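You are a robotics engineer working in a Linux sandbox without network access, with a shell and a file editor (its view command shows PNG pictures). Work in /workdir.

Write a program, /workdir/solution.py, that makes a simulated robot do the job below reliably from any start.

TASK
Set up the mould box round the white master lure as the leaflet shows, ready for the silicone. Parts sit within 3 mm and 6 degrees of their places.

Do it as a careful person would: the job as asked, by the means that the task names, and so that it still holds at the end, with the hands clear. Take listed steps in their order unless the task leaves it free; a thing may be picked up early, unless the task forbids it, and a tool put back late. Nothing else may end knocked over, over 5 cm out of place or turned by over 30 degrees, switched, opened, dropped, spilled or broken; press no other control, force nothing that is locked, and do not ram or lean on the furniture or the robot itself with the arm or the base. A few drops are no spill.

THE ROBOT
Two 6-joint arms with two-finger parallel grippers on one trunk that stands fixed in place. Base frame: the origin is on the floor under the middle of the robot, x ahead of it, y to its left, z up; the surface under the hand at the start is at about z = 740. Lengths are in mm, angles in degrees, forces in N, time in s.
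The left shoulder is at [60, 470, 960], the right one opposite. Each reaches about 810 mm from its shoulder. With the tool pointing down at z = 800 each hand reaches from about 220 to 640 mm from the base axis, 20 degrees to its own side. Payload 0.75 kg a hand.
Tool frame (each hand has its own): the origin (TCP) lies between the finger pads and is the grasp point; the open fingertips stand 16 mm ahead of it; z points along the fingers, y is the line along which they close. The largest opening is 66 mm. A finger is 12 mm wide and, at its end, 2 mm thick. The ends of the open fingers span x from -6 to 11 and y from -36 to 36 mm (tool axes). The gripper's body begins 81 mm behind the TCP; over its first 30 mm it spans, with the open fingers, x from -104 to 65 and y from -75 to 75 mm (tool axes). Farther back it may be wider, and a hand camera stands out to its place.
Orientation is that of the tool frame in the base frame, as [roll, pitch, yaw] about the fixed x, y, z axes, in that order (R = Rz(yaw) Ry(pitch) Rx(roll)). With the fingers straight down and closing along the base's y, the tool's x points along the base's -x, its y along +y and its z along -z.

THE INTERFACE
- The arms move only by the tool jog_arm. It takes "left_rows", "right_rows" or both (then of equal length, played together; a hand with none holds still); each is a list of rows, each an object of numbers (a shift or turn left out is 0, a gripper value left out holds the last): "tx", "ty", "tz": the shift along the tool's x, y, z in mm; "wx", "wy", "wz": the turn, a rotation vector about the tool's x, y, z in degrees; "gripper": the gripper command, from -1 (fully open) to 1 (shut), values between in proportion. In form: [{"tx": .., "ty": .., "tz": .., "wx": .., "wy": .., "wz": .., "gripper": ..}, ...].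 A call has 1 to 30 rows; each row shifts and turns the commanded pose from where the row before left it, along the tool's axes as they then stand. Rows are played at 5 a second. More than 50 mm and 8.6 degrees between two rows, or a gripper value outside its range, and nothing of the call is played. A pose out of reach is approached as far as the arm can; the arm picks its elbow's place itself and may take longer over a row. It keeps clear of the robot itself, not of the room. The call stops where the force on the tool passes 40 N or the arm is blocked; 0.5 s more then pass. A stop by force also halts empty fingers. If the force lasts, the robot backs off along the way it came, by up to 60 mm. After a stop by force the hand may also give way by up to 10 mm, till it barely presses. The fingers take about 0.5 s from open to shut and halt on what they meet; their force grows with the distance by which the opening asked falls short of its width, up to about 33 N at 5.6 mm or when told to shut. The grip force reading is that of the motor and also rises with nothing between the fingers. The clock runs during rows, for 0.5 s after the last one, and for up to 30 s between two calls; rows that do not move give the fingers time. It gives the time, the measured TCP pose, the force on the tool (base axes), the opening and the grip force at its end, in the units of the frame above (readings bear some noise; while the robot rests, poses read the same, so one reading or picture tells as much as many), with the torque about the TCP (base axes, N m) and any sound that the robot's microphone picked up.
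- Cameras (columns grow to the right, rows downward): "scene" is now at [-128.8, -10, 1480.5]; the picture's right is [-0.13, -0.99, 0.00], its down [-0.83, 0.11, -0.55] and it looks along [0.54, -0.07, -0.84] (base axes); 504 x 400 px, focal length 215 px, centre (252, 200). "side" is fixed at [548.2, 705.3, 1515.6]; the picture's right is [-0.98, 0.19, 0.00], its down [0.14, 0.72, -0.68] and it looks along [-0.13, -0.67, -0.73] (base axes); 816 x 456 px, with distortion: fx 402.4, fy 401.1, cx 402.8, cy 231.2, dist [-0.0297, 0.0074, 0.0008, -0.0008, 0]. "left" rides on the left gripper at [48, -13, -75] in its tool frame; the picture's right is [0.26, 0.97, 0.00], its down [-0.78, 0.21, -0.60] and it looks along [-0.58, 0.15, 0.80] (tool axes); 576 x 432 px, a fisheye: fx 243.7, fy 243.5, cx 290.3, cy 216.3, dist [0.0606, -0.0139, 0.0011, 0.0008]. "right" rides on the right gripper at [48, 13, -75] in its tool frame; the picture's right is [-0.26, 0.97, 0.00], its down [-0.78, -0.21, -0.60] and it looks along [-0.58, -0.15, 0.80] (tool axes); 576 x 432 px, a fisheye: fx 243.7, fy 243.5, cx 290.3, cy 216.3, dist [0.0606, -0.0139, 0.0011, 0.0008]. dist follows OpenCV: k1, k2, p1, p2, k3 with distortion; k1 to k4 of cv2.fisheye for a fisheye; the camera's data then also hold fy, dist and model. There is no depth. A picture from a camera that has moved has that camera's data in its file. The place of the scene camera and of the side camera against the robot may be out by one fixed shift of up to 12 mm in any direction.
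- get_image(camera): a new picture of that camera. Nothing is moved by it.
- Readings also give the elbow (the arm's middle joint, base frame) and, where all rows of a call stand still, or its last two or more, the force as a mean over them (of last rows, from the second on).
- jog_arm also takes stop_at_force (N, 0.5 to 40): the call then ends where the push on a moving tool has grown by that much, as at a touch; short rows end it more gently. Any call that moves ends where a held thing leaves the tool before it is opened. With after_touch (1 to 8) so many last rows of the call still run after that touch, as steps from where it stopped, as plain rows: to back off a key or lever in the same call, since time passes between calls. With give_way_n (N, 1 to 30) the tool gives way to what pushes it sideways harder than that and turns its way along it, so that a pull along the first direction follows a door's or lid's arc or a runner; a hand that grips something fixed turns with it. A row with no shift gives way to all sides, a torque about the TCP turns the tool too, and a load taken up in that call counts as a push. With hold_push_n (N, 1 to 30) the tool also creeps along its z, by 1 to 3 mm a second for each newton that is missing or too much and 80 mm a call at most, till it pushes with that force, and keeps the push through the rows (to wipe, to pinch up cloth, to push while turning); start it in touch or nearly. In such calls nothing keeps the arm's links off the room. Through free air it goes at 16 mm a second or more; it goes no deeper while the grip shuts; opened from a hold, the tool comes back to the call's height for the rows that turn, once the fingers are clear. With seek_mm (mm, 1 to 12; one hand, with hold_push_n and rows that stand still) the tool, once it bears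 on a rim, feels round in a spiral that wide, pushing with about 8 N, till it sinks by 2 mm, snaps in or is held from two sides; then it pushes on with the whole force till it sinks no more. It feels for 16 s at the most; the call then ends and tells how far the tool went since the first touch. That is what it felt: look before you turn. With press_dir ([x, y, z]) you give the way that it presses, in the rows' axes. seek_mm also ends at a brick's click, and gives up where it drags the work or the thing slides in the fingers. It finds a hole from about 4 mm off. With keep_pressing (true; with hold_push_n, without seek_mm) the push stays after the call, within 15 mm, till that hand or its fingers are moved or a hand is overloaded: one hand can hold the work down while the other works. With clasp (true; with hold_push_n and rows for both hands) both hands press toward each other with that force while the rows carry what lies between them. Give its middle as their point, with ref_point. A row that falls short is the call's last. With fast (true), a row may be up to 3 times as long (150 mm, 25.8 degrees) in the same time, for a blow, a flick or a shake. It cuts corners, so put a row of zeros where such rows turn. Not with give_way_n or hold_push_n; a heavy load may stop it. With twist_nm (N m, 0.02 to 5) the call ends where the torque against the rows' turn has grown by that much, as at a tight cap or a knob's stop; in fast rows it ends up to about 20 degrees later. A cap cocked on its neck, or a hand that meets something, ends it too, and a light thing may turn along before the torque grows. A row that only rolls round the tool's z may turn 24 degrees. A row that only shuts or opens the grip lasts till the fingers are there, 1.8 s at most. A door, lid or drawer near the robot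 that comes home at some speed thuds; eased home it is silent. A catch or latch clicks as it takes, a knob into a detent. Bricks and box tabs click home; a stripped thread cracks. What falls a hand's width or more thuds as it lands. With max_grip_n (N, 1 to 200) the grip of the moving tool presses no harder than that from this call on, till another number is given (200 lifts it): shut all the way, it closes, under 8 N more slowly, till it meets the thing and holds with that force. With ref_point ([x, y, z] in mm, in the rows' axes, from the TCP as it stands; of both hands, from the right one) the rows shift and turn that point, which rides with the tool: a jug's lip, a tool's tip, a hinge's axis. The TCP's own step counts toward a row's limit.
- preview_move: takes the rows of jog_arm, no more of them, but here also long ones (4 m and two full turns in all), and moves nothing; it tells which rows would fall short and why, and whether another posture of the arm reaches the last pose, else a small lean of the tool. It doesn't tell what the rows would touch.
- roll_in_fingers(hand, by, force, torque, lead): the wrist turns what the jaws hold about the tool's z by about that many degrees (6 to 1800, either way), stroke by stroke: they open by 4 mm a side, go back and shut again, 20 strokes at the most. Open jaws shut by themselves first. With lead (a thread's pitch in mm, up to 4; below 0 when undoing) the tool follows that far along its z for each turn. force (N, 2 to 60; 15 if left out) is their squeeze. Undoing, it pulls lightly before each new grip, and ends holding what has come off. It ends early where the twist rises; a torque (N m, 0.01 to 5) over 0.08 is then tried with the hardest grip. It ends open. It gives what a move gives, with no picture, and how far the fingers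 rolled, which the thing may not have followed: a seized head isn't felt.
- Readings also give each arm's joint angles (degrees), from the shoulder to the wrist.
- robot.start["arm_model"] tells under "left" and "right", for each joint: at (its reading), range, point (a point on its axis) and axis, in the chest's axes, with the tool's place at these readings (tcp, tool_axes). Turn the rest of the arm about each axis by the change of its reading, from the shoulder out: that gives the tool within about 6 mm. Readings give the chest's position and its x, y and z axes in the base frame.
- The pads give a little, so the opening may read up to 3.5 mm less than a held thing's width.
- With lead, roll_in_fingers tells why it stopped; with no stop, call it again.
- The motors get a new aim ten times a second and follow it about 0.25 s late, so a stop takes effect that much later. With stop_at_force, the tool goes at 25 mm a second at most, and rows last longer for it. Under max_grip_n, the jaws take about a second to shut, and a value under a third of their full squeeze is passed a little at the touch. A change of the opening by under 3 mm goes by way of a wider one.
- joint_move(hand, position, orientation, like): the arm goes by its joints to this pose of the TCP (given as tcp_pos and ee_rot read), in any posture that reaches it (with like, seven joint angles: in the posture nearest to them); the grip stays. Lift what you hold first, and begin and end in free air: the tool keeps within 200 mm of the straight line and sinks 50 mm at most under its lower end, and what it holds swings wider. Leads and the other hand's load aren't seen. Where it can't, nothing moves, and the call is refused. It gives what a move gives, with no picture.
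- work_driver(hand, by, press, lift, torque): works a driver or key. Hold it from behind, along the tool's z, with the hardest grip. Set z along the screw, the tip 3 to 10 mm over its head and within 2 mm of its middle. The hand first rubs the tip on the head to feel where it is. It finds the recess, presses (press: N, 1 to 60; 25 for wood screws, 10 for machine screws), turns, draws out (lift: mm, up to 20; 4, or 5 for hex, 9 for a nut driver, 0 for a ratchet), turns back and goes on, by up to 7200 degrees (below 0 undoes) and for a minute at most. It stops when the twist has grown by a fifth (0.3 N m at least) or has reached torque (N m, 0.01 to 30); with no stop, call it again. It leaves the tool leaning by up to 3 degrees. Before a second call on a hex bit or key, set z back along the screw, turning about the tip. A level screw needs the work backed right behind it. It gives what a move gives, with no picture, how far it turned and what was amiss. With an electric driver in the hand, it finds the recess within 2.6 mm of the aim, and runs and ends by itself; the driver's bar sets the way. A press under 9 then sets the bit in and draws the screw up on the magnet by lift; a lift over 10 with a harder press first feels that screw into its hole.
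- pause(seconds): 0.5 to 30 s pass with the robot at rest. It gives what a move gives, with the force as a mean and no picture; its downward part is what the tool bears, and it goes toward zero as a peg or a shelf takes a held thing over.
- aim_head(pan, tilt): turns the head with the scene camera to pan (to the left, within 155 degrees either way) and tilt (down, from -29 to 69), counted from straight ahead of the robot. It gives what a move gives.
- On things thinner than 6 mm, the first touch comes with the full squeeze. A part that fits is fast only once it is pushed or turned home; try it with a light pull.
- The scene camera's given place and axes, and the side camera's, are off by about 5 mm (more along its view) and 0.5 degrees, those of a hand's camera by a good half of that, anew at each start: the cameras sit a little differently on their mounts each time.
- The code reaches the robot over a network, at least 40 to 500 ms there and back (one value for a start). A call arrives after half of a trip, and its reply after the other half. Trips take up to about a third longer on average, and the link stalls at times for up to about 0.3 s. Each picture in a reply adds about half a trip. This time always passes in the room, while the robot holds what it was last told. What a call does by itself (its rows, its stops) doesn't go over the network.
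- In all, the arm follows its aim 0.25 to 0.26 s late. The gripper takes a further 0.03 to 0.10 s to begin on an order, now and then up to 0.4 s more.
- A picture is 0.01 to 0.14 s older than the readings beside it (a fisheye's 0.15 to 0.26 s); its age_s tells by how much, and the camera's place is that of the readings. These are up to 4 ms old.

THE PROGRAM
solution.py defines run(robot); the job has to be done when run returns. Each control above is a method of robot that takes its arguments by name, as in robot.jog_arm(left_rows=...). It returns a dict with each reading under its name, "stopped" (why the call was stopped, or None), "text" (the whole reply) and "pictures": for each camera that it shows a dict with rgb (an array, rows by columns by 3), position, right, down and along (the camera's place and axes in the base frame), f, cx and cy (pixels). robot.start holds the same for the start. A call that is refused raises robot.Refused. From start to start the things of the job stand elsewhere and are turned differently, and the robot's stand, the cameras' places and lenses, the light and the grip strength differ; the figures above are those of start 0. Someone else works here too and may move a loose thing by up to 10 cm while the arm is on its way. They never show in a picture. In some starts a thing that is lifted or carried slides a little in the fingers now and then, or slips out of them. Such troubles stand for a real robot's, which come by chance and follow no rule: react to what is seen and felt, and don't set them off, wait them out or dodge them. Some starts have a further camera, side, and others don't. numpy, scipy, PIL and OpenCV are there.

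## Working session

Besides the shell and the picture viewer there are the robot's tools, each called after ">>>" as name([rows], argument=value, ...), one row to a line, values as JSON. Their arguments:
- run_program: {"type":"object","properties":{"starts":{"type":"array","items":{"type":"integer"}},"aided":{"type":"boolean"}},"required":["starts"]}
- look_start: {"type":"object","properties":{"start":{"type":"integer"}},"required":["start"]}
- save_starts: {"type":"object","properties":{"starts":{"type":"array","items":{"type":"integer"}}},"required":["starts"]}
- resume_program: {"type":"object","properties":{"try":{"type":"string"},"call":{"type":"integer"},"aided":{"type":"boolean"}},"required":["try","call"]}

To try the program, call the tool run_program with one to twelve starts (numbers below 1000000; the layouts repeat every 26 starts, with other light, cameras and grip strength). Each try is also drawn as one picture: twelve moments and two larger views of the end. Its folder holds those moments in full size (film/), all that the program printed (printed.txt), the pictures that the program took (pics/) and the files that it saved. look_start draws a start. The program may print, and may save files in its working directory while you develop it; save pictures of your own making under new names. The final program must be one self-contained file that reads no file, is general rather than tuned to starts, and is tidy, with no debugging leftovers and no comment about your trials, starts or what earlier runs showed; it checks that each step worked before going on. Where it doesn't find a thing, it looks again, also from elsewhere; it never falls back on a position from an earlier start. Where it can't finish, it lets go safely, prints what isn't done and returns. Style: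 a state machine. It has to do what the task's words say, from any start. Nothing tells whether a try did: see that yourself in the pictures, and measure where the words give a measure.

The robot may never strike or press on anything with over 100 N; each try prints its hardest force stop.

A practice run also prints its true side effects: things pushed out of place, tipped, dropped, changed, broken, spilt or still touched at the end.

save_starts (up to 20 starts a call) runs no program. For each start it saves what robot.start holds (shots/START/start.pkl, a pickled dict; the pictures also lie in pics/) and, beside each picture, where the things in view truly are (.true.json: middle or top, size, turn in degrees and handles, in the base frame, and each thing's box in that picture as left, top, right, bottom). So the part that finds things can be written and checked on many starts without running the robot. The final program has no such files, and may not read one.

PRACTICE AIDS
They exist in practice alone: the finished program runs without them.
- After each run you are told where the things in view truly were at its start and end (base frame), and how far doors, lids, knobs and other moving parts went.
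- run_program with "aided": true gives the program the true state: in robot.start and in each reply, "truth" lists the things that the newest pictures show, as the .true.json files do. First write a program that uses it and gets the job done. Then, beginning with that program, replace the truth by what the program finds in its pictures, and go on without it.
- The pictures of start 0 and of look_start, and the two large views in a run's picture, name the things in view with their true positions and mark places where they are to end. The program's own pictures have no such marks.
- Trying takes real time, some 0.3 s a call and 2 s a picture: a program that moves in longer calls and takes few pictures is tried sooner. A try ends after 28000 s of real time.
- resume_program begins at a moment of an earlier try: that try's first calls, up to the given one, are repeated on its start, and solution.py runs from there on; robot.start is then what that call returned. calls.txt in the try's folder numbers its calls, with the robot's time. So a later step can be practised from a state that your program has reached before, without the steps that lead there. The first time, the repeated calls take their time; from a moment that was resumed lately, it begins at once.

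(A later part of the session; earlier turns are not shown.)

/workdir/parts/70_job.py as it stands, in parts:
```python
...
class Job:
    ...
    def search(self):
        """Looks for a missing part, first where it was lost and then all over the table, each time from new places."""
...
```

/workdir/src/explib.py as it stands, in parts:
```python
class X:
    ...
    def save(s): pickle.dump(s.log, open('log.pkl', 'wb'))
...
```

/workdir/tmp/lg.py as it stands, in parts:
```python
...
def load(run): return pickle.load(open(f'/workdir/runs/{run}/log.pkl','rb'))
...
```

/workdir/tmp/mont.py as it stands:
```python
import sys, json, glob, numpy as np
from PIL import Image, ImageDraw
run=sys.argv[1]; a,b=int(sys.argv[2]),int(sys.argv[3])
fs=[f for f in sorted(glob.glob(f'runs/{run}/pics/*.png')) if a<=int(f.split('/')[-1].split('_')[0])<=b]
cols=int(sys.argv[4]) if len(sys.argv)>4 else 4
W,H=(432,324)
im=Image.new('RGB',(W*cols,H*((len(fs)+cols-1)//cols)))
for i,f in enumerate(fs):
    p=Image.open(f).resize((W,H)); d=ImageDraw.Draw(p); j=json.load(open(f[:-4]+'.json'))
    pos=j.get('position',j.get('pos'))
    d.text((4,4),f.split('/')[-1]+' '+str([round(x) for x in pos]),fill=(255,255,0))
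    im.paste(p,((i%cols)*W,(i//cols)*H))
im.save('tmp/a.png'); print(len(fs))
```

>>> run_program(starts=[232,233,234,235,236,237,238,239])

```text
start 232: the program ran to its end; ended at 1162 s after 671 calls; force stops 0; side effects: none; picture: runs/029_start232/film.png
truly, at the start (base frame, mm): mould plate middle [552.0, -60.0, 751.0], turned 57.0 degrees; parting bed middle [442.0, 382.0, 757.0], turned -93.0 degrees; master lure middle [527.0, 328.0, 758.0], turned -88.0 degrees; sprue wedge middle [385.0, 10.0, 750.0], turned 61.0 degrees; brass key peg middle [576.0, 364.0, 759.0], turned 156.0 degrees; brass key peg middle [376.0, 123.0, 750.0], turned 112.0 degrees; brass key peg middle [578.0, 333.0, 759.0], turned 67.0 degrees; brass key peg middle [370.0, 54.0, 750.0], turned -83.0 degrees; grooved corner post middle [373.0, -72.0, 771.0], turned -36.0 degrees; grooved corner post middle [367.0, -509.0, 750.0], turned 174.0 degrees; grooved corner post middle [729.0, -291.0, 750.0], turned 105.0 degrees; grooved corner post middle [387.0, -377.0, 780.0], turned 145.0 degrees; long mould wall middle [637.0, -359.0, 777.0], turned -92.0 degrees; long mould wall middle [572.0, -356.0, 777.0], turned -92.0 degrees; short mould wall middle [509.0, -299.0, 777.0], turned -92.0 degrees; short mould wall middle [505.0, -408.0, 777.0], turned -92.0 degrees
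truly, at the end (base frame, mm): mould plate middle [552.0, -60.0, 751.0], turned 57.0 degrees; parting bed middle [552.0, -60.0, 768.0], turned 57.0 degrees; master lure middle [545.0, -67.0, 777.0], turned 57.0 degrees; sprue wedge middle [597.0, 10.0, 780.0], turned 57.0 degrees; brass key peg middle [572.0, 6.0, 778.0], turned -142.0 degrees; brass key peg middle [526.0, -137.0, 778.0], turned 153.0 degrees; brass key peg middle [604.0, -15.0, 778.0], turned 120.0 degrees; brass key peg middle [493.0, -116.0, 778.0], turned -141.0 degrees; grooved corner post middle [635.0, 10.0, 782.0], turned 58.0 degrees; grooved corner post middle [581.0, 45.0, 782.0], turned -33.0 degrees; grooved corner post middle [469.0, -130.0, 782.0], turned -123.0 degrees; grooved corner post middle [523.0, -164.0, 782.0], turned 148.0 degrees; long mould wall middle [579.0, -77.0, 788.0], turned -123.0 degrees; long mould wall middle [525.0, -42.0, 788.0], turned -123.0 degrees; short mould wall middle [497.0, -147.0, 788.0], turned 147.0 degrees; short mould wall middle [608.0, 27.0, 788.0], turned 147.0 degrees

start 233: the program ran to its end; ended at 968 s after 564 calls; force stops 0; side effects: none; picture: runs/029_start233/film.png
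truly, at the start (base frame, mm): mould plate middle [504.0, -94.0, 751.0], turned -77.0 degrees; parting bed middle [339.0, -26.0, 748.0], turned -92.0 degrees; master lure middle [458.0, 254.0, 758.0], turned -91.0 degrees; sprue wedge middle [554.0, 80.0, 750.0], turned 116.0 degrees; brass key peg middle [512.0, 72.0, 750.0], turned -17.0 degrees; brass key peg middle [545.0, 376.0, 750.0], turned -150.0 degrees; brass key peg middle [586.0, 289.0, 759.0], turned 59.0 degrees; brass key peg middle [664.0, 174.0, 750.0], turned 95.0 degrees; grooved corner post middle [333.0, -248.0, 771.0], turned 116.0 degrees; grooved corner post middle [431.0, -576.0, 750.0], turned -172.0 degrees; grooved corner post middle [274.0, -253.0, 771.0], turned 81.0 degrees; grooved corner post middle [662.0, -345.0, 771.0], turned 99.0 degrees; long mould wall middle [582.0, -426.0, 777.0], turned -95.0 degrees; long mould wall middle [517.0, -420.0, 777.0], turned -95.0 degrees; short mould wall middle [456.0, -360.0, 777.0], turned -95.0 degrees; short mould wall middle [447.0, -470.0, 777.0], turned -95.0 degrees
truly, at the end (base frame, mm): mould plate middle [504.0, -94.0, 751.0], turned -77.0 degrees; parting bed middle [504.0, -95.0, 768.0], turned -77.0 degrees; master lure middle [504.0, -86.0, 777.0], turned -77.0 degrees; sprue wedge middle [523.0, -176.0, 780.0], turned -77.0 degrees; brass key peg middle [538.0, -155.0, 778.0], turned -96.0 degrees; brass key peg middle [506.0, -14.0, 778.0], turned -46.0 degrees; brass key peg middle [468.0, -23.0, 778.0], turned 3.0 degrees; brass key peg middle [501.0, -163.0, 778.0], turned 68.0 degrees; grooved corner post middle [560.0, -188.0, 782.0], turned 13.0 degrees; grooved corner post middle [512.0, 13.0, 782.0], turned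 105.0 degrees; grooved corner post middle [496.0, -202.0, 782.0], turned 13.0 degrees; grooved corner post middle [449.0, -2.0, 782.0], turned 103.0 degrees; long mould wall middle [536.0, -87.0, 788.0], turned -77.0 degrees; long mould wall middle [473.0, -102.0, 788.0], turned -77.0 degrees; short mould wall middle [481.0, 6.0, 788.0], turned -167.0 degrees; short mould wall middle [528.0, -195.0, 788.0], turned -167.0 degrees

start 234: the program ran to its end; ended at 1009 s after 595 calls; force stops 0; side effects: none; picture: runs/029_start234/film.png
truly, at the start (base frame, mm): mould plate middle [434.0, -88.0, 751.0], turned 149.0 degrees; parting bed middle [428.0, 194.0, 757.0], turned -38.0 degrees; master lure middle [657.0, 262.0, 749.0], turned -94.0 degrees; sprue wedge middle [520.0, 436.0, 750.0], turned -47.0 degrees; brass key peg middle [624.0, 387.0, 750.0], turned 13.0 degrees; brass key peg middle [286.0, 145.0, 750.0], turned -148.0 degrees; brass key peg middle [427.0, 386.0, 759.0], turned -154.0 degrees; brass key peg middle [612.0, -20.0, 750.0], turned 73.0 degrees; grooved corner post middle [275.0, -436.0, 771.0], turned -168.0 degrees; grooved corner post middle [651.0, -303.0, 750.0], turned -153.0 degrees; grooved corner post middle [329.0, -302.0, 780.0], turned -87.0 degrees; grooved corner post middle [659.0, -342.0, 771.0], turned 110.0 degrees; long mould wall middle [579.0, -389.0, 777.0], turned -83.0 degrees; long mould wall middle [515.0, -397.0, 777.0], turned -83.0 degrees; short mould wall middle [443.0, -351.0, 777.0], turned -83.0 degrees; short mould wall middle [457.0, -460.0, 777.0], turned -83.0 degrees
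truly, at the end (base frame, mm): mould plate middle [435.0, -88.0, 751.0], turned 149.0 degrees; parting bed middle [435.0, -88.0, 768.0], turned 149.0 degrees; master lure middle [444.0, -95.0, 777.0], turned 148.0 degrees; sprue wedge middle [364.0, -45.0, 780.0], turned 150.0 degrees; brass key peg middle [369.0, -70.0, 778.0], turned -35.0 degrees; brass key peg middle [512.0, -112.0, 778.0], turned 164.0 degrees; brass key peg middle [388.0, -38.0, 778.0], turned 79.0 degrees; brass key peg middle [494.0, -144.0, 778.0], turned 62.0 degrees; grooved corner post middle [507.0, -168.0, 782.0], turned -121.0 degrees; grooved corner post middle [363.0, -8.0, 782.0], turned -31.0 degrees; grooved corner post middle [330.0, -63.0, 782.0], turned -32.0 degrees; grooved corner post middle [540.0, -113.0, 782.0], turned 149.0 degrees; long mould wall middle [452.0, -60.0, 788.0], turned 149.0 degrees; long mould wall middle [419.0, -116.0, 788.0], turned 150.0 degrees; short mould wall middle [524.0, -140.0, 788.0], turned -121.0 degrees; short mould wall middle [347.0, -35.0, 788.0], turned 60.0 degrees

start 235: the program ran to its end; ended at 1186 s after 670 calls; force stops 0; side effects: none; picture: runs/029_start235/film.png
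truly, at the start (base frame, mm): mould plate middle [462.0, -120.0, 751.0], turned 92.0 degrees; parting bed middle [401.0, 276.0, 757.0], turned -100.0 degrees; master lure middle [718.0, 251.0, 749.0], turned 121.0 degrees; sprue wedge middle [449.0, 51.0, 750.0], turned -168.0 degrees; brass key peg middle [628.0, 366.0, 750.0], turned 6.0 degrees; brass key peg middle [530.0, 133.0, 759.0], turned 0.0 degrees; brass key peg middle [368.0, 354.0, 759.0], turned -96.0 degrees; brass key peg middle [457.0, 298.0, 759.0], turned -75.0 degrees; grooved corner post middle [459.0, -323.0, 780.0], turned -26.0 degrees; grooved corner post middle [386.0, -252.0, 753.0], turned 180.0 degrees; grooved corner post middle [633.0, -216.0, 771.0], turned -31.0 degrees; grooved corner post middle [498.0, -565.0, 750.0], turned 178.0 degrees; long mould wall middle [618.0, -413.0, 777.0], turned -90.0 degrees; long mould wall middle [553.0, -413.0, 777.0], turned -90.0 degrees; short mould wall middle [488.0, -358.0, 777.0], turned -90.0 degrees; short mould wall middle [488.0, -468.0, 777.0], turned -90.0 degrees
truly, at the end (base frame, mm): mould plate middle [463.0, -120.0, 751.0], turned 92.0 degrees; parting bed middle [464.0, -120.0, 768.0], turned 92.0 degrees; master lure middle [462.0, -131.0, 777.0], turned 91.0 degrees; sprue wedge middle [460.0, -36.0, 780.0], turned 92.0 degrees; brass key peg middle [448.0, -200.0, 778.0], turned -1.0 degrees; brass key peg middle [442.0, -54.0, 778.0], turned 14.0 degrees; brass key peg middle [480.0, -54.0, 778.0], turned 51.0 degrees; brass key peg middle [486.0, -199.0, 778.0], turned 162.0 degrees; grooved corner post middle [499.0, -222.0, 782.0], turned -89.0 degrees; grooved corner post middle [492.0, -15.0, 782.0],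 turned 2.0 degrees; grooved corner post middle [427.0, -18.0, 782.0], turned 2.0 degrees; grooved corner post middle [435.0, -224.0, 782.0], turned 92.0 degrees; long mould wall middle [496.0, -120.0, 788.0], turned -88.0 degrees; long mould wall middle [431.0, -120.0, 788.0], turned -88.0 degrees; short mould wall middle [460.0, -17.0, 788.0], turned -178.0 degrees; short mould wall middle [467.0, -223.0, 788.0], turned -178.0 degrees
GRASP: the post was not gripped

start 236: the program ran to its end; ended at 1613 s after 816 calls; force stops 0; side effects: none; picture: runs/029_start236/film.png
truly, at the start (base frame, mm): mould plate middle [412.0, -71.0, 751.0], turned 124.0 degrees; parting bed middle [368.0, 267.0, 757.0], turned -90.0 degrees; master lure middle [687.0, 402.0, 749.0], turned -29.0 degrees; sprue wedge middle [289.0, 254.0, 750.0], turned -118.0 degrees; brass key peg middle [518.0, 100.0, 750.0], turned -151.0 degrees; brass key peg middle [611.0, 255.0, 750.0], turned -169.0 degrees; brass key peg middle [490.0, 175.0, 759.0], turned -31.0 degrees; brass key peg middle [607.0, 160.0, 750.0], turned -13.0 degrees; grooved corner post middle [578.0, -191.0, 771.0], turned 84.0 degrees; grooved corner post middle [610.0, -154.0, 771.0], turned -176.0 degrees; grooved corner post middle [659.0, -424.0, 750.0], turned 81.0 degrees; grooved corner post middle [467.0, -534.0, 750.0], turned 0.0 degrees; long mould wall middle [589.0, -364.0, 777.0], turned -92.0 degrees; long mould wall middle [524.0, -362.0, 777.0], turned -92.0 degrees; short mould wall middle [461.0, -305.0, 777.0], turned -92.0 degrees; short mould wall middle [458.0, -415.0, 777.0], turned -92.0 degrees
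truly, at the end (base frame, mm): mould plate middle [412.0, -71.0, 751.0], turned 124.0 degrees; parting bed middle [412.0, -70.0, 768.0], turned 124.0 degrees; master lure middle [415.0, -79.0, 777.0], turned 124.0 degrees; sprue wedge middle [365.0, -2.0, 780.0], turned 124.0 degrees; brass key peg middle [360.0, -27.0, 778.0], turned -145.0 degrees; brass key peg middle [391.0, -5.0, 778.0], turned 140.0 degrees; brass key peg middle [472.0, -124.0, 778.0], turned -68.0 degrees; brass key peg middle [441.0, -147.0, 778.0], turned -55.0 degrees; grooved corner post middle [444.0, -174.0, 782.0], turned 123.0 degrees; grooved corner post middle [497.0, -138.0, 782.0], turned -56.0 degrees; grooved corner post middle [327.0, -4.0, 782.0], turned 35.0 degrees; grooved corner post middle [380.0, 32.0, 782.0], turned 124.0 degrees; long mould wall middle [438.0, -52.0, 788.0], turned -55.0 degrees; long mould wall middle [385.0, -89.0, 788.0], turned -56.0 degrees; short mould wall middle [353.0, 14.0, 788.0], turned -146.0 degrees; short mould wall middle [471.0, -156.0, 788.0], turned -146.0 degrees
SEAT: the peg would not go into its place

start 237: the program ran to its end; ended at 1594 s after 865 calls; force stops 0; side effects: none; picture: runs/029_start237/film.png
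truly, at the start (base frame, mm): mould plate middle [483.0, -45.0, 751.0], turned 71.0 degrees; parting bed middle [464.0, 432.0, 755.0], turned -152.0 degrees; master lure middle [631.0, 392.0, 749.0], turned 72.0 degrees; sprue wedge middle [529.0, 187.0, 759.0], turned 2.0 degrees; brass key peg middle [324.0, 112.0, 750.0], turned -67.0 degrees; brass key peg middle [265.0, 139.0, 750.0], turned 140.0 degrees; brass key peg middle [315.0, 377.0, 759.0], turned 106.0 degrees; brass key peg middle [643.0, 238.0, 750.0], turned -102.0 degrees; grooved corner post middle [642.0, -354.0, 750.0], turned 88.0 degrees; grooved corner post middle [335.0, -70.0, 771.0], turned 155.0 degrees; grooved corner post middle [431.0, -211.0, 750.0], turned -10.0 degrees; grooved corner post middle [281.0, -210.0, 771.0], turned 151.0 degrees; long mould wall middle [580.0, -367.0, 777.0], turned -91.0 degrees; long mould wall middle [515.0, -366.0, 777.0], turned -91.0 degrees; short mould wall middle [451.0, -310.0, 777.0], turned -91.0 degrees; short mould wall middle [449.0, -420.0, 777.0], turned -91.0 degrees
truly, at the end (base frame, mm): mould plate middle [546.0, -65.0, 751.0], turned 79.0 degrees; parting bed middle [546.0, -65.0, 768.0], turned -101.0 degrees; master lure middle [549.0, -57.0, 777.0], turned -100.0 degrees; sprue wedge middle [531.0, -147.0, 780.0], turned -101.0 degrees; brass key peg middle [552.0, -134.0, 778.0], turned -96.0 degrees; brass key peg middle [543.0, 16.0, 778.0], turned -24.0 degrees; brass key peg middle [516.0, -126.0, 778.0], turned 125.0 degrees; brass key peg middle [581.0, 8.0, 778.0], turned -95.0 degrees; grooved corner post middle [597.0, 30.0, 782.0], turned 79.0 degrees; grooved corner post middle [534.0, 43.0, 782.0], turned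 -11.0 degrees; grooved corner post middle [495.0, -160.0, 782.0], turned -100.0 degrees; grooved corner post middle [558.0, -172.0, 782.0], turned 169.0 degrees; long mould wall middle [578.0, -71.0, 788.0], turned -101.0 degrees; long mould wall middle [514.0, -58.0, 788.0], turned -101.0 degrees; short mould wall middle [528.0, -166.0, 788.0], turned 169.0 degrees; short mould wall middle [567.0, 37.0, 788.0], turned -11.0 degrees
CHECK: the bed does not sit in its place
INSPECT: the plate is not where it was
GRASP: the lure was not gripped
GRASP: the peg was not gripped

start 238: the program ran to its end; ended at 1336 s after 679 calls; force stops 0; side effects: none; picture: runs/029_start238/film.png
truly, at the start (base frame, mm): mould plate middle [496.0, -111.0, 751.0], turned -90.0 degrees; parting bed middle [405.0, 159.0, 757.0], turned 108.0 degrees; master lure middle [511.0, 365.0, 752.0], turned -42.0 degrees; sprue wedge middle [730.0, 339.0, 750.0], turned 156.0 degrees; brass key peg middle [648.0, 39.0, 750.0], turned 174.0 degrees; brass key peg middle [627.0, 275.0, 759.0], turned -128.0 degrees; brass key peg middle [611.0, -119.0, 750.0], turned 101.0 degrees; brass key peg middle [707.0, 235.0, 750.0], turned 104.0 degrees; grooved corner post middle [614.0, -210.0, 771.0], turned 88.0 degrees; grooved corner post middle [352.0, -142.0, 771.0], turned 118.0 degrees; grooved corner post middle [420.0, -241.0, 750.0], turned 11.0 degrees; grooved corner post middle [594.0, -491.0, 780.0], turned -71.0 degrees; long mould wall middle [624.0, -393.0, 777.0], turned -86.0 degrees; long mould wall middle [559.0, -398.0, 777.0], turned -86.0 degrees; short mould wall middle [490.0, -348.0, 777.0], turned -86.0 degrees; short mould wall middle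 [499.0, -458.0, 777.0], turned -86.0 degrees
truly, at the end (base frame, mm): mould plate middle [496.0, -111.0, 751.0], turned -90.0 degrees; parting bed middle [496.0, -111.0, 768.0], turned 90.0 degrees; master lure middle [495.0, -121.0, 777.0], turned 89.0 degrees; sprue wedge middle [497.0, -28.0, 780.0], turned 90.0 degrees; brass key peg middle [477.0, -191.0, 778.0], turned -43.0 degrees; brass key peg middle [478.0, -46.0, 778.0], turned 164.0 degrees; brass key peg middle [515.0, -191.0, 778.0], turned 176.0 degrees; brass key peg middle [516.0, -46.0, 778.0], turned 105.0 degrees; grooved corner post middle [464.0, -8.0, 782.0], turned 90.0 degrees; grooved corner post middle [528.0, -215.0, 782.0], turned 90.0 degrees; grooved corner post middle [529.0, -8.0, 782.0], turned 90.0 degrees; grooved corner post middle [463.0, -214.0, 782.0], turned -90.0 degrees; long mould wall middle [528.0, -112.0, 788.0], turned -90.0 degrees; long mould wall middle [463.0, -112.0, 788.0], turned -91.0 degrees; short mould wall middle [497.0, -8.0, 788.0], turned 180.0 degrees; short mould wall middle [495.0, -214.0, 788.0], turned 0.0 degrees
GRASP: the hand was stopped

start 239: the program ran to its end; ended at 1122 s after 663 calls; force stops 0; side effects: none; picture: runs/029_start239/film.png
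truly, at the start (base frame, mm): mould plate middle [346.0, -80.0, 751.0], turned -95.0 degrees; parting bed middle [366.0, 312.0, 757.0], turned 82.0 degrees; master lure middle [513.0, 129.0, 753.0], turned 113.0 degrees; sprue wedge middle [459.0, -92.0, 750.0], turned 119.0 degrees; brass key peg middle [574.0, 309.0, 759.0], turned 148.0 degrees; brass key peg middle [574.0, 358.0, 759.0], turned -169.0 degrees; brass key peg middle [610.0, 95.0, 750.0], turned 105.0 degrees; brass key peg middle [610.0, 143.0, 750.0], turned 157.0 degrees; grooved corner post middle [428.0, -520.0, 771.0], turned -174.0 degrees; grooved corner post middle [515.0, -124.0, 771.0], turned 73.0 degrees; grooved corner post middle [625.0, -196.0, 771.0], turned -68.0 degrees; grooved corner post middle [496.0, -449.0, 780.0], turned -53.0 degrees; long mould wall middle [597.0, -361.0, 777.0], turned -90.0 degrees; long mould wall middle [532.0, -360.0, 777.0], turned -90.0 degrees; short mould wall middle [467.0, -305.0, 777.0], turned -90.0 degrees; short mould wall middle [467.0, -415.0, 777.0], turned -90.0 degrees
truly, at the end (base frame, mm): mould plate middle [346.0, -80.0, 751.0], turned -95.0 degrees; parting bed middle [346.0, -80.0, 768.0], turned -95.0 degrees; master lure middle [347.0, -71.0, 777.0], turned -94.0 degrees; sprue wedge middle [338.0, -163.0, 780.0], turned -95.0 degrees; brass key peg middle [371.0, -3.0, 778.0], turned -176.0 degrees; brass key peg middle [335.0, 0.0, 778.0], turned 160.0 degrees; brass key peg middle [359.0, -148.0, 778.0], turned 27.0 degrees; brass key peg middle [321.0, -144.0, 778.0], turned 179.0 degrees; grooved corner post middle [369.0, -186.0, 782.0], turned -95.0 degrees; grooved corner post middle [323.0, 26.0, 782.0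], turned 85.0 degrees; grooved corner post middle [388.0, 20.0, 782.0], turned -5.0 degrees; grooved corner post middle [305.0, -180.0, 782.0], turned -5.0 degrees; long mould wall middle [378.0, -84.0, 788.0], turned -95.0 degrees; long mould wall middle [314.0, -77.0, 788.0], turned -95.0 degrees; short mould wall middle [357.0, 23.0, 788.0], turned 175.0 degrees; short mould wall middle [337.0, -182.0, 788.0], turned 175.0 degrees
SEAT: the hand was stopped
SEAT: the part is no longer in the fingers
```

```bash
cd /workdir && cat >> tmp/ends.txt <<'E'
232: 552 -60 751 57; 552 -60 768 57; 545 -67 777 57; 597 10 780 57; 572 6 778; 526 -137 778; 604 -15 778; 493 -116 778; 635 10 782 58; 581 45 782 -33; 469 -130 782 -123; 523 -164 782 148; 579 -77 788 -123; 525 -42 788 -123; 497 -147 788 147; 608 27 788 147
233: 504 -94 751 -77; 504 -95 768 -77; 504 -86 777 -77; 523 -176 780 -77; 538 -155 778; 506 -14 778; 468 -23 778; 501 -163 778; 560 -188 782 13; 512 13 782 105; 496 -202 782 13; 449 -2 782 103; 536 -87 788 -77; 473 -102 788 -77; 481 6 788 -167; 528 -195 788 -167
234: 435 -88 751 149; 435 -88 768 149; 444 -95 777 148; 364 -45 780 150; 369 -70 778; 512 -112 778; 388 -38 778; 494 -144 778; 507 -168 782 -121; 363 -8 782 -31; 330 -63 782 -32; 540 -113 782 149; 452 -60 788 149; 419 -116 788 150; 524 -140 788 -121; 347 -35 788 60
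235: 463 -120 751 92; 464 -120 768 92; 462 -131 777 91; 460 -36 780 92; 448 -200 778; 442 -54 778; 480 -54 778; 486 -199 778; 499 -222 782 -89; 492 -15 782 2; 427 -18 782 2; 435 -224 782 92; 496 -120 788 -88; 431 -120 788 -88; 460 -17 788 -178; 467 -223 788 -178
236: 412 -71 751 124; 412 -70 768 124; 415 -79 777 124; 365 -2 780 124; 360 -27 778; 391 -5 778; 472 -124 778; 441 -147 778; 444 -174 782 123; 497 -138 782 -56; 327 -4 782 35; 380 32 782 124; 438 -52 788 -55; 385 -89 788 -56; 353 14 788 -146; 471 -156 788 -146
237: 546 -65 751 79; 546 -65 768 -101; 549 -57 777 -100; 531 -147 780 -101; 552 -134 778; 543 16 778; 516 -126 778; 581 8 778; 597 30 782 79; 534 43 782 -11; 495 -160 782 -100; 558 -172 782 169; 578 -71 788 -101; 514 -58 788 -101; 528 -166 788 169; 567 37 788 -11
238: 496 -111 751 -90; 496 -111 768 90; 495 -121 777 89; 497 -28 780 90; 477 -191 778; 478 -46 778; 515 -191 778; 516 -46 778; 464 -8 782 90; 528 -215 782 90; 529 -8 782 90; 463 -214 782 -90; 528 -112 788 -90; 463 -112 788 -91; 497 -8 788 180; 495 -214 788 0
239: 346 -80 751 -95; 346 -80 768 -95; 347 -71 777 -94; 338 -163 780 -95; 371 -3 778; 335 0 778; 359 -148 778; 321 -144 778; 369 -186 782 -95; 323 26 782 85; 388 20 782 -5; 305 -180 782 -5; 378 -84 788 -95; 314 -77 788 -95; 357 23 788 175; 337 -182 788 175
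E
head -2 tmp/ends.txt; python3 tmp/ends.py 232 233 234 235 236 237 238 239; sed -n 60,135p runs/029_start237/calls.txt | cut -c1-220
```

```text
208: 435 -91 751 150; 436 -91 768 150; 444 -96 777 150; 364 -49 780 150; 369 -74 778; 513 -114 778; 388 -40 778; 495 -147 778; 508 -171 782 -122; 363 -11 782 -30; 331 -66 782 -30; 541 -115 782 149; 452 -63 788 150; 420 -119 788 150; 525 -142 788 -120; 348 -38 788 59
209: 466 -122 751 91; 466 -122 768 92; 464 -132 777 91; 465 -38 780 92; 488 -201 778; 450 -201 778; 484 -56 778; 445 -56 778; 501 -224 782 -89; 496 -18 782 1; 431 -20 782 2; 437 -226 782 92; 498 -121 788 -88; 434 -122 788 -89; 464 -19 788 -178; 470 -225 788 -178
232 OK  bed 0.2/0 lure 0.4/0 wedge 0.8/0 peg 1.2/0 post 1.3/1 long wall 0.8/0 short wall 1.4/0
233 OK  bed 1.0/0 lure 1.7/0 wedge 0.4/0 peg 1.8/0 post 1.9/2 long wall 1.0/0 short wall 1.2/0
234 OK  bed 0.2/0 lure 2.0/1 wedge 1.0/1 peg 1.5/0 post 0.8/1 long wall 0.9/1 short wall 1.4/1
235 OK  bed 1.0/0 lure 1.6/1 wedge 0.3/0 peg 1.5/0 post 1.2/1 long wall 1.6/0 short wall 0.8/0
236 OK  bed 1.0/0 lure 1.2/0 wedge 0.6/0 peg 1.9/0 post 1.1/1 long wall 1.3/1 short wall 1.5/0
237 OK  bed 0.2/0 lure 1.3/1 wedge 1.1/0 peg 1.6/0 post 1.0/1 long wall 1.2/0 short wall 1.7/0
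238 OK  bed 0.2/0 lure 1.2/1 wedge 1.4/0 peg 1.6/0 post 1.1/0 long wall 1.5/1 short wall 1.1/0
239 OK  bed 0.2/0 lure 1.9/1 wedge 0.9/0 peg 1.1/0 post 1.3/0 long wall 1.3/0 short wall 2.1/0
60 166.4 s jog_arm
61 166.5 s get_image
62 167.9 s jog_arm
63 169.5 s jog_arm
64 169.6 s get_image
65 174.8 s jog_arm
66 174.9 s get_image
67 177.1 s jog_arm
68 178.2 s jog_arm
69 179.2 s jog_arm
70 181.4 s jog_arm
71 183.2 s jog_arm
72 183.3 s get_image
73 188.4 s jog_arm
74 194.0 s jog_arm
75 194.1 s get_image
76 196.3 s jog_arm
77 197.6 s jog_arm
78 198.6 s jog_arm
79 199.8 s jog_arm
80 201.1 s jog_arm
81 201.2 s get_image
82 202.7 s jog_arm
83 204.5 s jog_arm
84 204.6 s get_image
85 208.2 s jog_arm
86 208.3 s get_image
87 210.6 s jog_arm
88 210.7 s get_image
89 212.8 s jog_arm
90 214.0 s jog_arm
91 215.7 s jog_arm
92 216.9 s jog_arm
93 218.1 s jog_arm
94 219.1 s jog_arm
95 220.4 s jog_arm
96 222.2 s jog_arm
97 222.3 s get_image
98 227.7 s jog_arm
99 234.3 s jog_arm
100 235.5 s jog_arm
101 235.6 s get_image
102 237.4 s jog_arm
103 238.2 s joint_move
104 245.0 s jog_arm
105 246.0 s jog_arm
106 250.4 s jog_arm
107 250.5 s get_image
108 257.3 s jog_arm
109 257.4 s get_image
110 262.6 s jog_arm
111 266.6 s jog_arm
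112 266.7 s get_image
113 270.8 s jog_arm
114 275.8 s jog_arm
115 275.9 s get_image
116 280.9 s jog_arm
117 285.3 s jog_arm
118 285.4 s get_image
119 289.9 s jog_arm
120 292.1 s jog_arm
121 292.1 s get_image
122 294.9 s jog_arm
123 295.7 s joint_move
124 300.4 s jog_arm
125 300.5 s get_image
126 304.5 s jog_arm
127 304.6 s get_image
128 308.8 s jog_arm
129 308.9 s get_image
130 311.1 s jog_arm
131 312.4 s jog_arm
132 313.4 s jog_arm
133 314.4 s jog_arm
134 314.5 s get_image
135 316.1 s jog_arm
```

View /workdir/runs/029_start237/film.png

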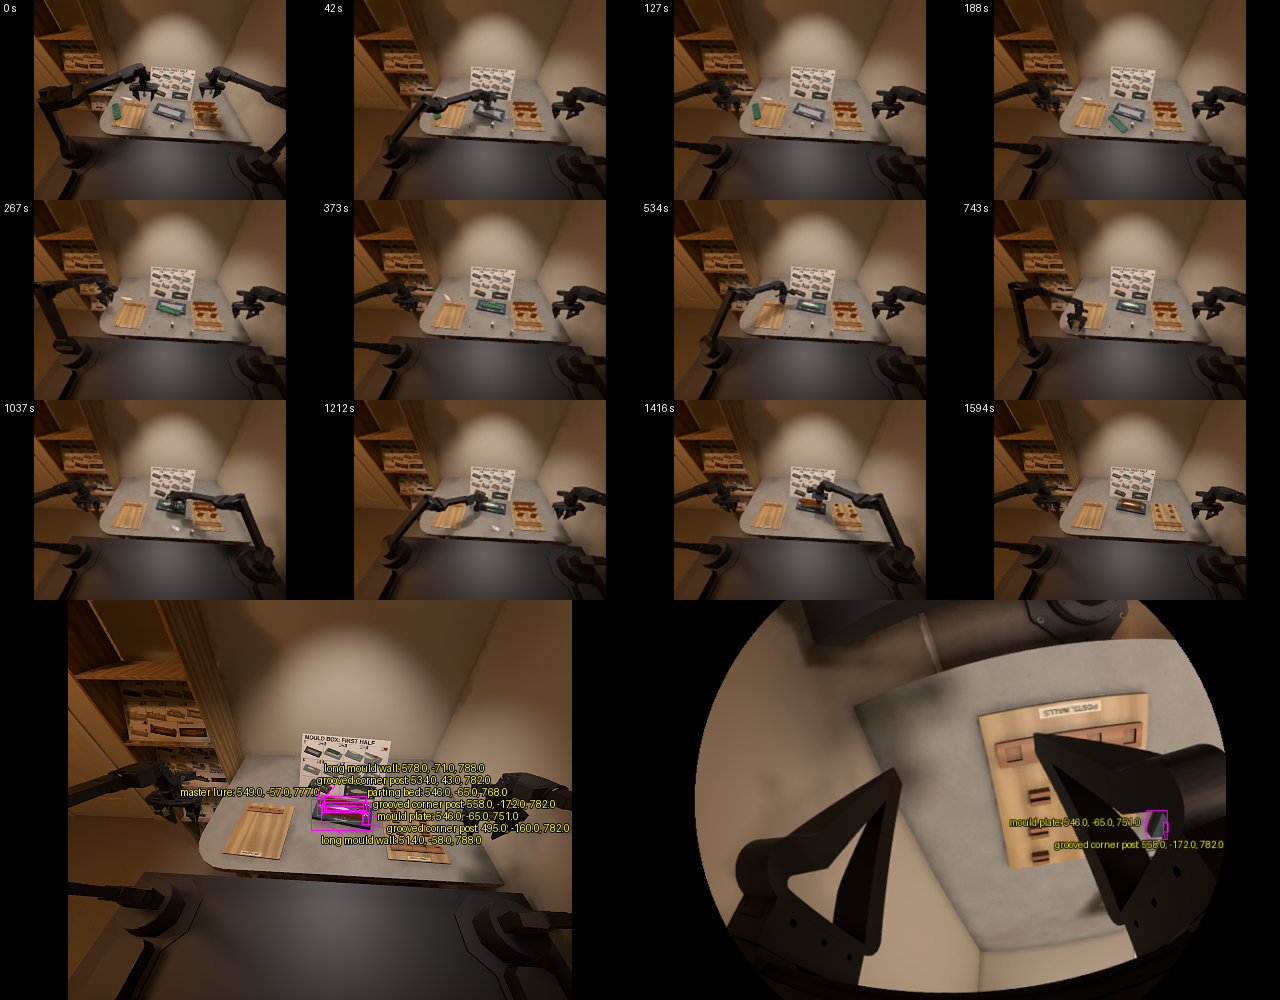

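```bash
cd /workdir && python3 tmp/mont.py 029_start237 52 109 4
```

```text
14
```

View /workdir/tmp/a.png

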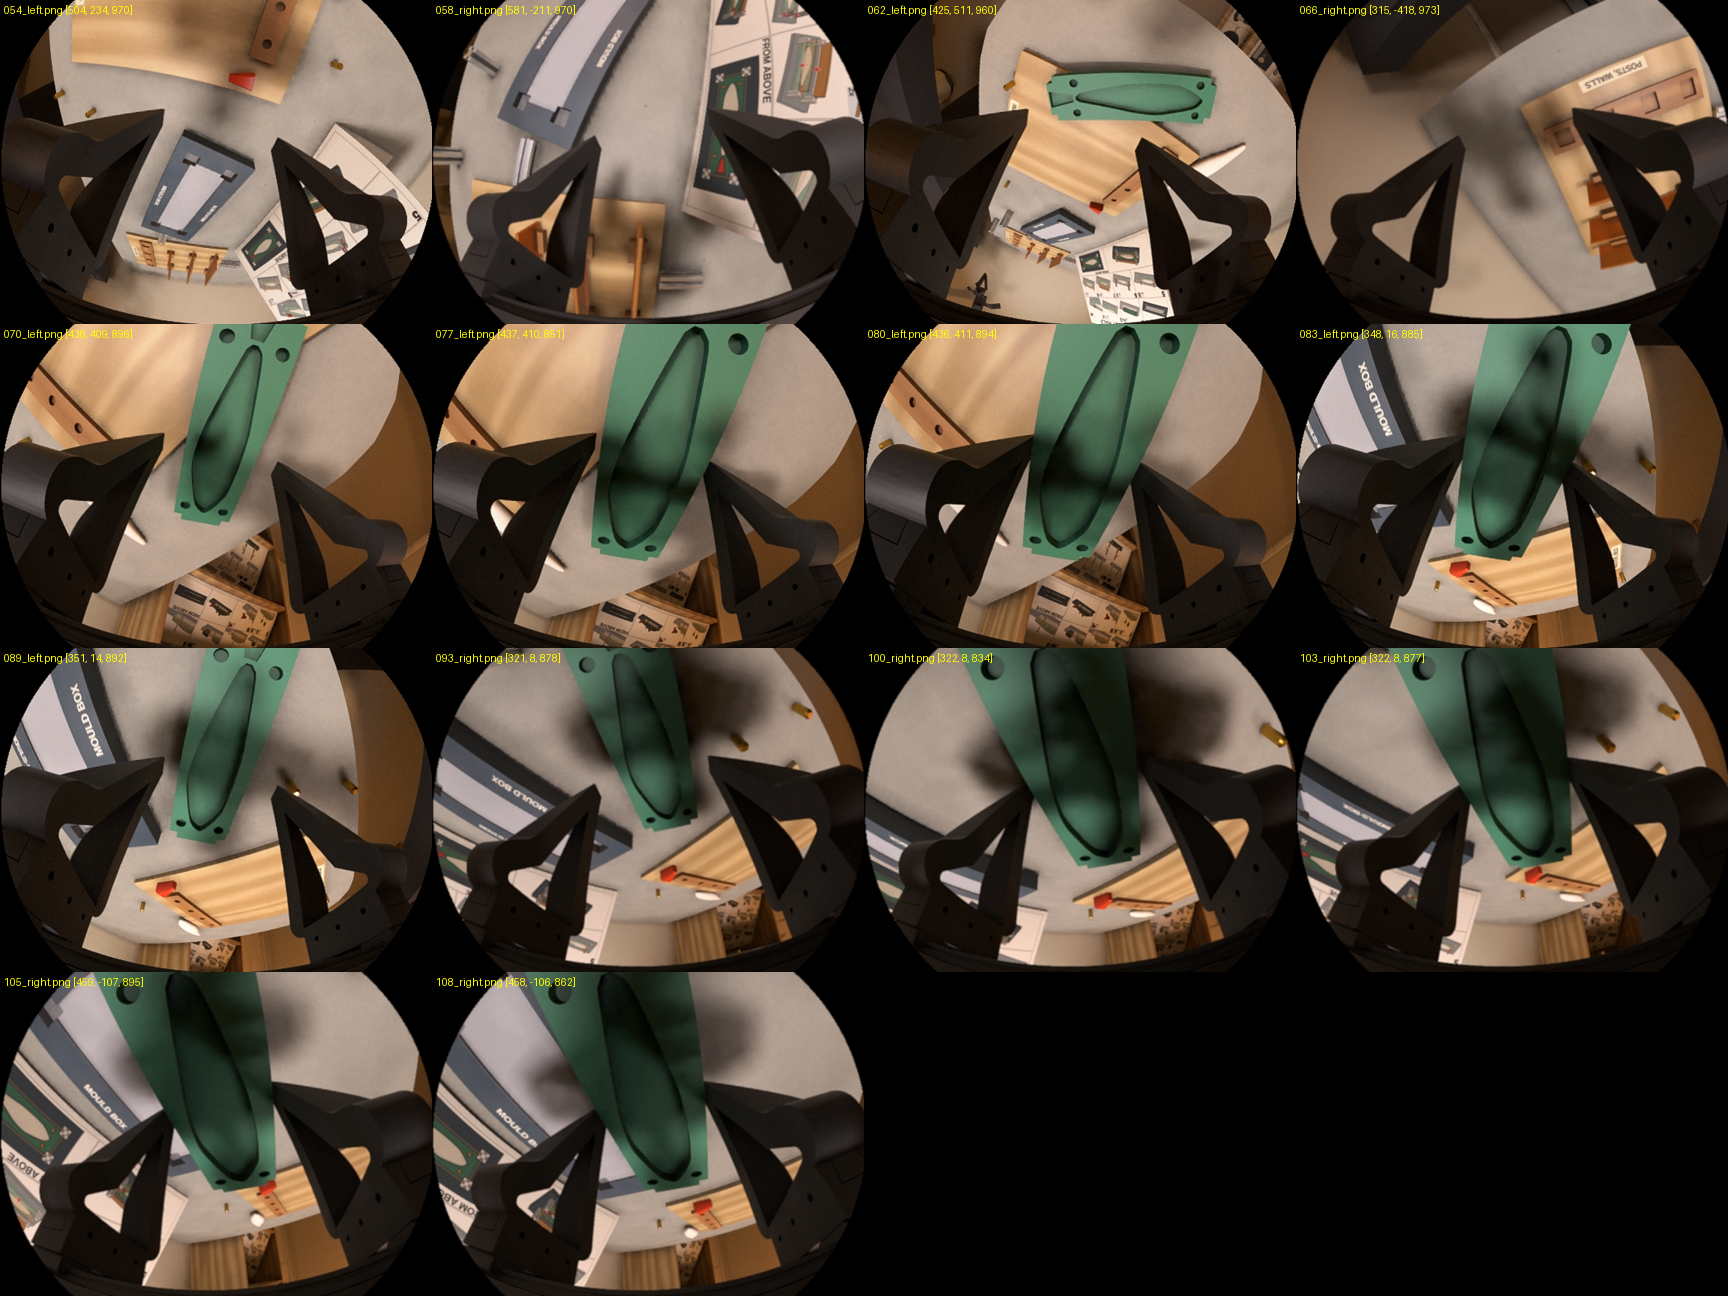

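```bash
cd /workdir && python3 - <<'E'
import glob,re,collections
S=collections.defaultdict(list)
for f in sorted(glob.glob('runs/02[01238]_start*/log.txt')):
    first=False
    for l in open(f):
        m=re.match(r'\s*\S+ c\d+ CHOOSE (.+?) \[',l)
        if m: kind=m.group(1); n=0
        m=re.search(r'obs p(\d+) \[.*?\] (\d\.\d+)/(\d+)',l)
        if m:
            n+=1; S[kind,min(n,3)].append((float(m.group(2)),int(m.group(3)),f[5:-8],m.group(1)))
import numpy as np
for k in sorted(S):
    v=S[k]; print(k,len(v),'score',np.percentile([x[0] for x in v],[0,5,50]).round(2),'count',np.percentile([x[1] for x in v],[0,5,50]).round(),[x for x in v if x[0]<.6 or x[1]<50][:6])
E
cat tmp/pv.py
```

```text
('bed', 1) 47 score [0.84 0.88 1.  ] count [24. 24. 68.] [(1.0, 28, '020_start27', '35'), (0.96, 24, '020_start28', '22'), (0.93, 40, '020_start30', '22'), (1.0, 28, '020_start30', '40'), (1.0, 26, '020_start31', '22'), (1.0, 26, '020_start34', '21')]
('bed', 2) 46 score [0.84 0.91 0.98] count [70. 80. 96.] []
('bed', 3) 5 score [0.86 0.87 0.93] count [30. 33. 58.] [(0.91, 45, '020_start30', '24'), (1.0, 30, '020_start30', '26')]
('long wall', 1) 60 score [0.67 0.74 0.81] count [268. 323. 375.] []
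('long wall', 2) 60 score [0.66 0.74 0.8 ] count [261. 303. 362.] []
('long wall', 3) 104 score [0.57 0.62 0.7 ] count [261. 269. 308.] [(0.57, 288, '023_start110', '194'), (0.59, 319, '023_start110', '205'), (0.58, 308, '023_start120', '153')]
('lure', 1) 39 score [0.84 0.84 0.92] count [206. 238. 315.] []
('lure', 2) 39 score [0.83 0.83 0.91] count [223. 309. 367.] []
('lure', 3) 66 score [0.81 0.83 0.89] count [241. 299. 363.] []
('peg', 1) 130 score [0.65 0.72 0.88] count [151. 203. 337.] []
('peg', 2) 125 score [0.67 0.74 0.89] count [147. 189. 277.] []
('peg', 3) 199 score [0.6  0.67 0.87] count [144. 180. 249.] []
('post', 1) 131 score [0.64 0.71 0.86] count [ 59. 140. 350.] []
('post', 2) 131 score [0.66 0.7  0.85] count [ 89. 154. 338.] []
('post', 3) 301 score [0.48 0.71 0.83] count [ 47. 114. 289.] [(0.48, 79, '020_start34', '127'), (0.79, 47, '020_start34', '128')]
('short wall', 1) 55 score [0.65 0.69 0.81] count [344. 500. 500.] []
('short wall', 2) 55 score [0.67 0.72 0.82] count [357. 500. 500.] []
('short wall', 3) 67 score [0.59 0.67 0.79] count [241. 306. 415.] [(0.59, 420, '023_start110', '219')]
('wedge', 1) 53 score [0.78 0.83 0.92] count [223. 233. 277.] []
('wedge', 2) 53 score [0.74 0.78 0.9 ] count [186. 188. 252.] []
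('wedge', 3) 114 score [0.7  0.77 0.93] count [172. 181. 286.] []
from off import *
import json
from PIL import Image
st=pickle.load(open('/workdir/shots/0/start.pkl','rb')); ARMS={h:Arm(Fake(st),h) for h in HANDS}
def pview(run,n,opening=66):
    f=glob.glob('/workdir/runs/%s/pics/%03d_*.png'%(run,n))[0]; j=json.load(open(f[:-4]+'.json')); j['rgb']=np.array(Image.open(f)); h=f[:-4].split('_')[-1]
    v=View(j); v.arm=ARMS[h]; v.mount=ARMS[h].told_mount; v.opening=opening; return v
```

```bash
cd /workdir && cat tmp/drops.py; grep -hv "s jog_arm$\|s get_image$" runs/029_start23[5-9]/calls.txt | head -40; for s in 232 233 234 235 236 237 238 239; do echo $s $(ls runs/029_start$s/pics/*.png | wc -l); done
```

```text
import pickle,re,glob,numpy as np
np.set_printoptions(suppress=True,precision=0)
N={'bed':'parting bed','lure':'master lure','wedge':'sprue wedge','peg':'brass key peg','post':'grooved corner post','long':'long mould wall','short':'short mould wall'}
for f in sorted(glob.glob('runs/01[4-9]*/log.txt')+glob.glob('runs/02*/log.txt')):
    L=open(f).read().split('\n'); ev=None
    for i,l in enumerate(L):
        if re.search('(GRASP|CARRY) SETBACK the (part is no|hand was|arm was)',l) and ('no longer' in l or 'left the tool' in L[i-1]):
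            ch=[x for x in L[:i] if ' CHOOSE ' in x and '->' in x][-1]; kind=ch.split()[3]
            ap=[x for x in L[:i] if 'APPROACH GRASP' in x][-1]; p0=int(re.search(r' p(\d+)',ap).group(1)); p1=int(re.search(r' p(\d+)$',l).group(1))
            ev=ev or pickle.load(open(f.replace('log.txt','ev.pkl'),'rb'))
            V={e[1]:e for e in ev if e[0]=='view'}
            c=int(re.search(r' c(\d+)',l).group(1)); call=[e for e in ev if e[0]=='call' and e[1]==c][0]
            h=V[p0][2]; tcp=np.array(call[4].get(h+'_tcp_pos',[0,0,0]))
            was=np.array(eval(ap[ap.rindex('['):])) if 'None' not in ap[-6:] else None
            before=[np.array(t['centre']) for p in range(1,p0+1) if p in V for t in V[p][-1] if t['name']==N[kind]]
            later=[(p,t) for p in range(p1+1,p1+12) if p in V for t in V[p][-1] if t['name']==N[kind] and min(np.linalg.norm(np.array(t['centre'])-b) for b in before)>4]
            if later and was is not None:
                t=later[0][1]; print(f[5:-8],l.split()[2],kind,'was',was,'tcp',tcp,'landed',t['centre'],'tilt',t['tilt'],'dist %.0f'%np.linalg.norm((np.array(t['centre'])-(was if 'GRASP' in l else tcp))[:2]))
            else: print(f[5:-8],l.split()[2],kind,'was',was,'tcp',tcp,'same place/unseen')
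1 2.3 s joint_move
2 3.8 s joint_move
405 765.4 s joint_move
1 2.3 s joint_move
2 4.0 s joint_move
367 768.6 s joint_move
1 1.9 s joint_move
2 3.5 s joint_move
103 238.2 s joint_move
123 295.7 s joint_move
168 369.2 s joint_move
348 688.3 s joint_move
1 2.4 s joint_move
2 4.3 s joint_move
78 234.6 s joint_move
1 2.5 s joint_move
2 3.9 s joint_move
70 167.2 s joint_move
75 173.8 s joint_move
232 195
233 172
234 180
235 193
236 239
237 252
238 201
239 194
```

```bash
cd /workdir && cat > tmp/around.py <<'E'
"""around.py RUN call before after [...]: pictures round a call -> tmp/a.png"""
import sys,glob,json
from PIL import Image, ImageDraw
a=sys.argv[1:]; items=[]
for run,call,b,f in zip(a[::4],a[1::4],a[2::4],a[3::4]):
    gi=[int(l.split()[0]) for l in open(f'runs/{run}/calls.txt') if 'get_image' in l]; t={int(l.split()[0]):l.split()[1] for l in open(f'runs/{run}/calls.txt') if l[0].isdigit()}
    fs=sorted(glob.glob(f'runs/{run}/pics/*.png'),key=lambda f:int(f.split('/')[-1].split('_')[0])); fs=fs[-len(gi):]
    k=sum(g<int(call) for g in gi)
    items+=[(fs[i],'%s c%d %ss'%(run[-3:],gi[i],t[gi[i]])) for i in range(max(k-int(b),0),min(k+int(f),len(gi)))]
W,H,cols=432,324,4
im=Image.new('RGB',(W*cols,H*((len(items)+cols-1)//cols)))
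for i,(f,lab) in enumerate(items):
    p=Image.open(f).resize((W,H)); j=json.load(open(f[:-4]+'.json'))
    ImageDraw.Draw(p).text((4,4),lab+' '+f.split('/')[-1]+' '+str([round(x) for x in j.get('position',j.get('pos'))]),fill=(255,255,0)); im.paste(p,((i%cols)*W,(i//cols)*H))
im.save('tmp/a.png')
E
python3 tmp/around.py 029_start239 70 3 5 029_start238 78 3 5
```

```text
(no output)
```

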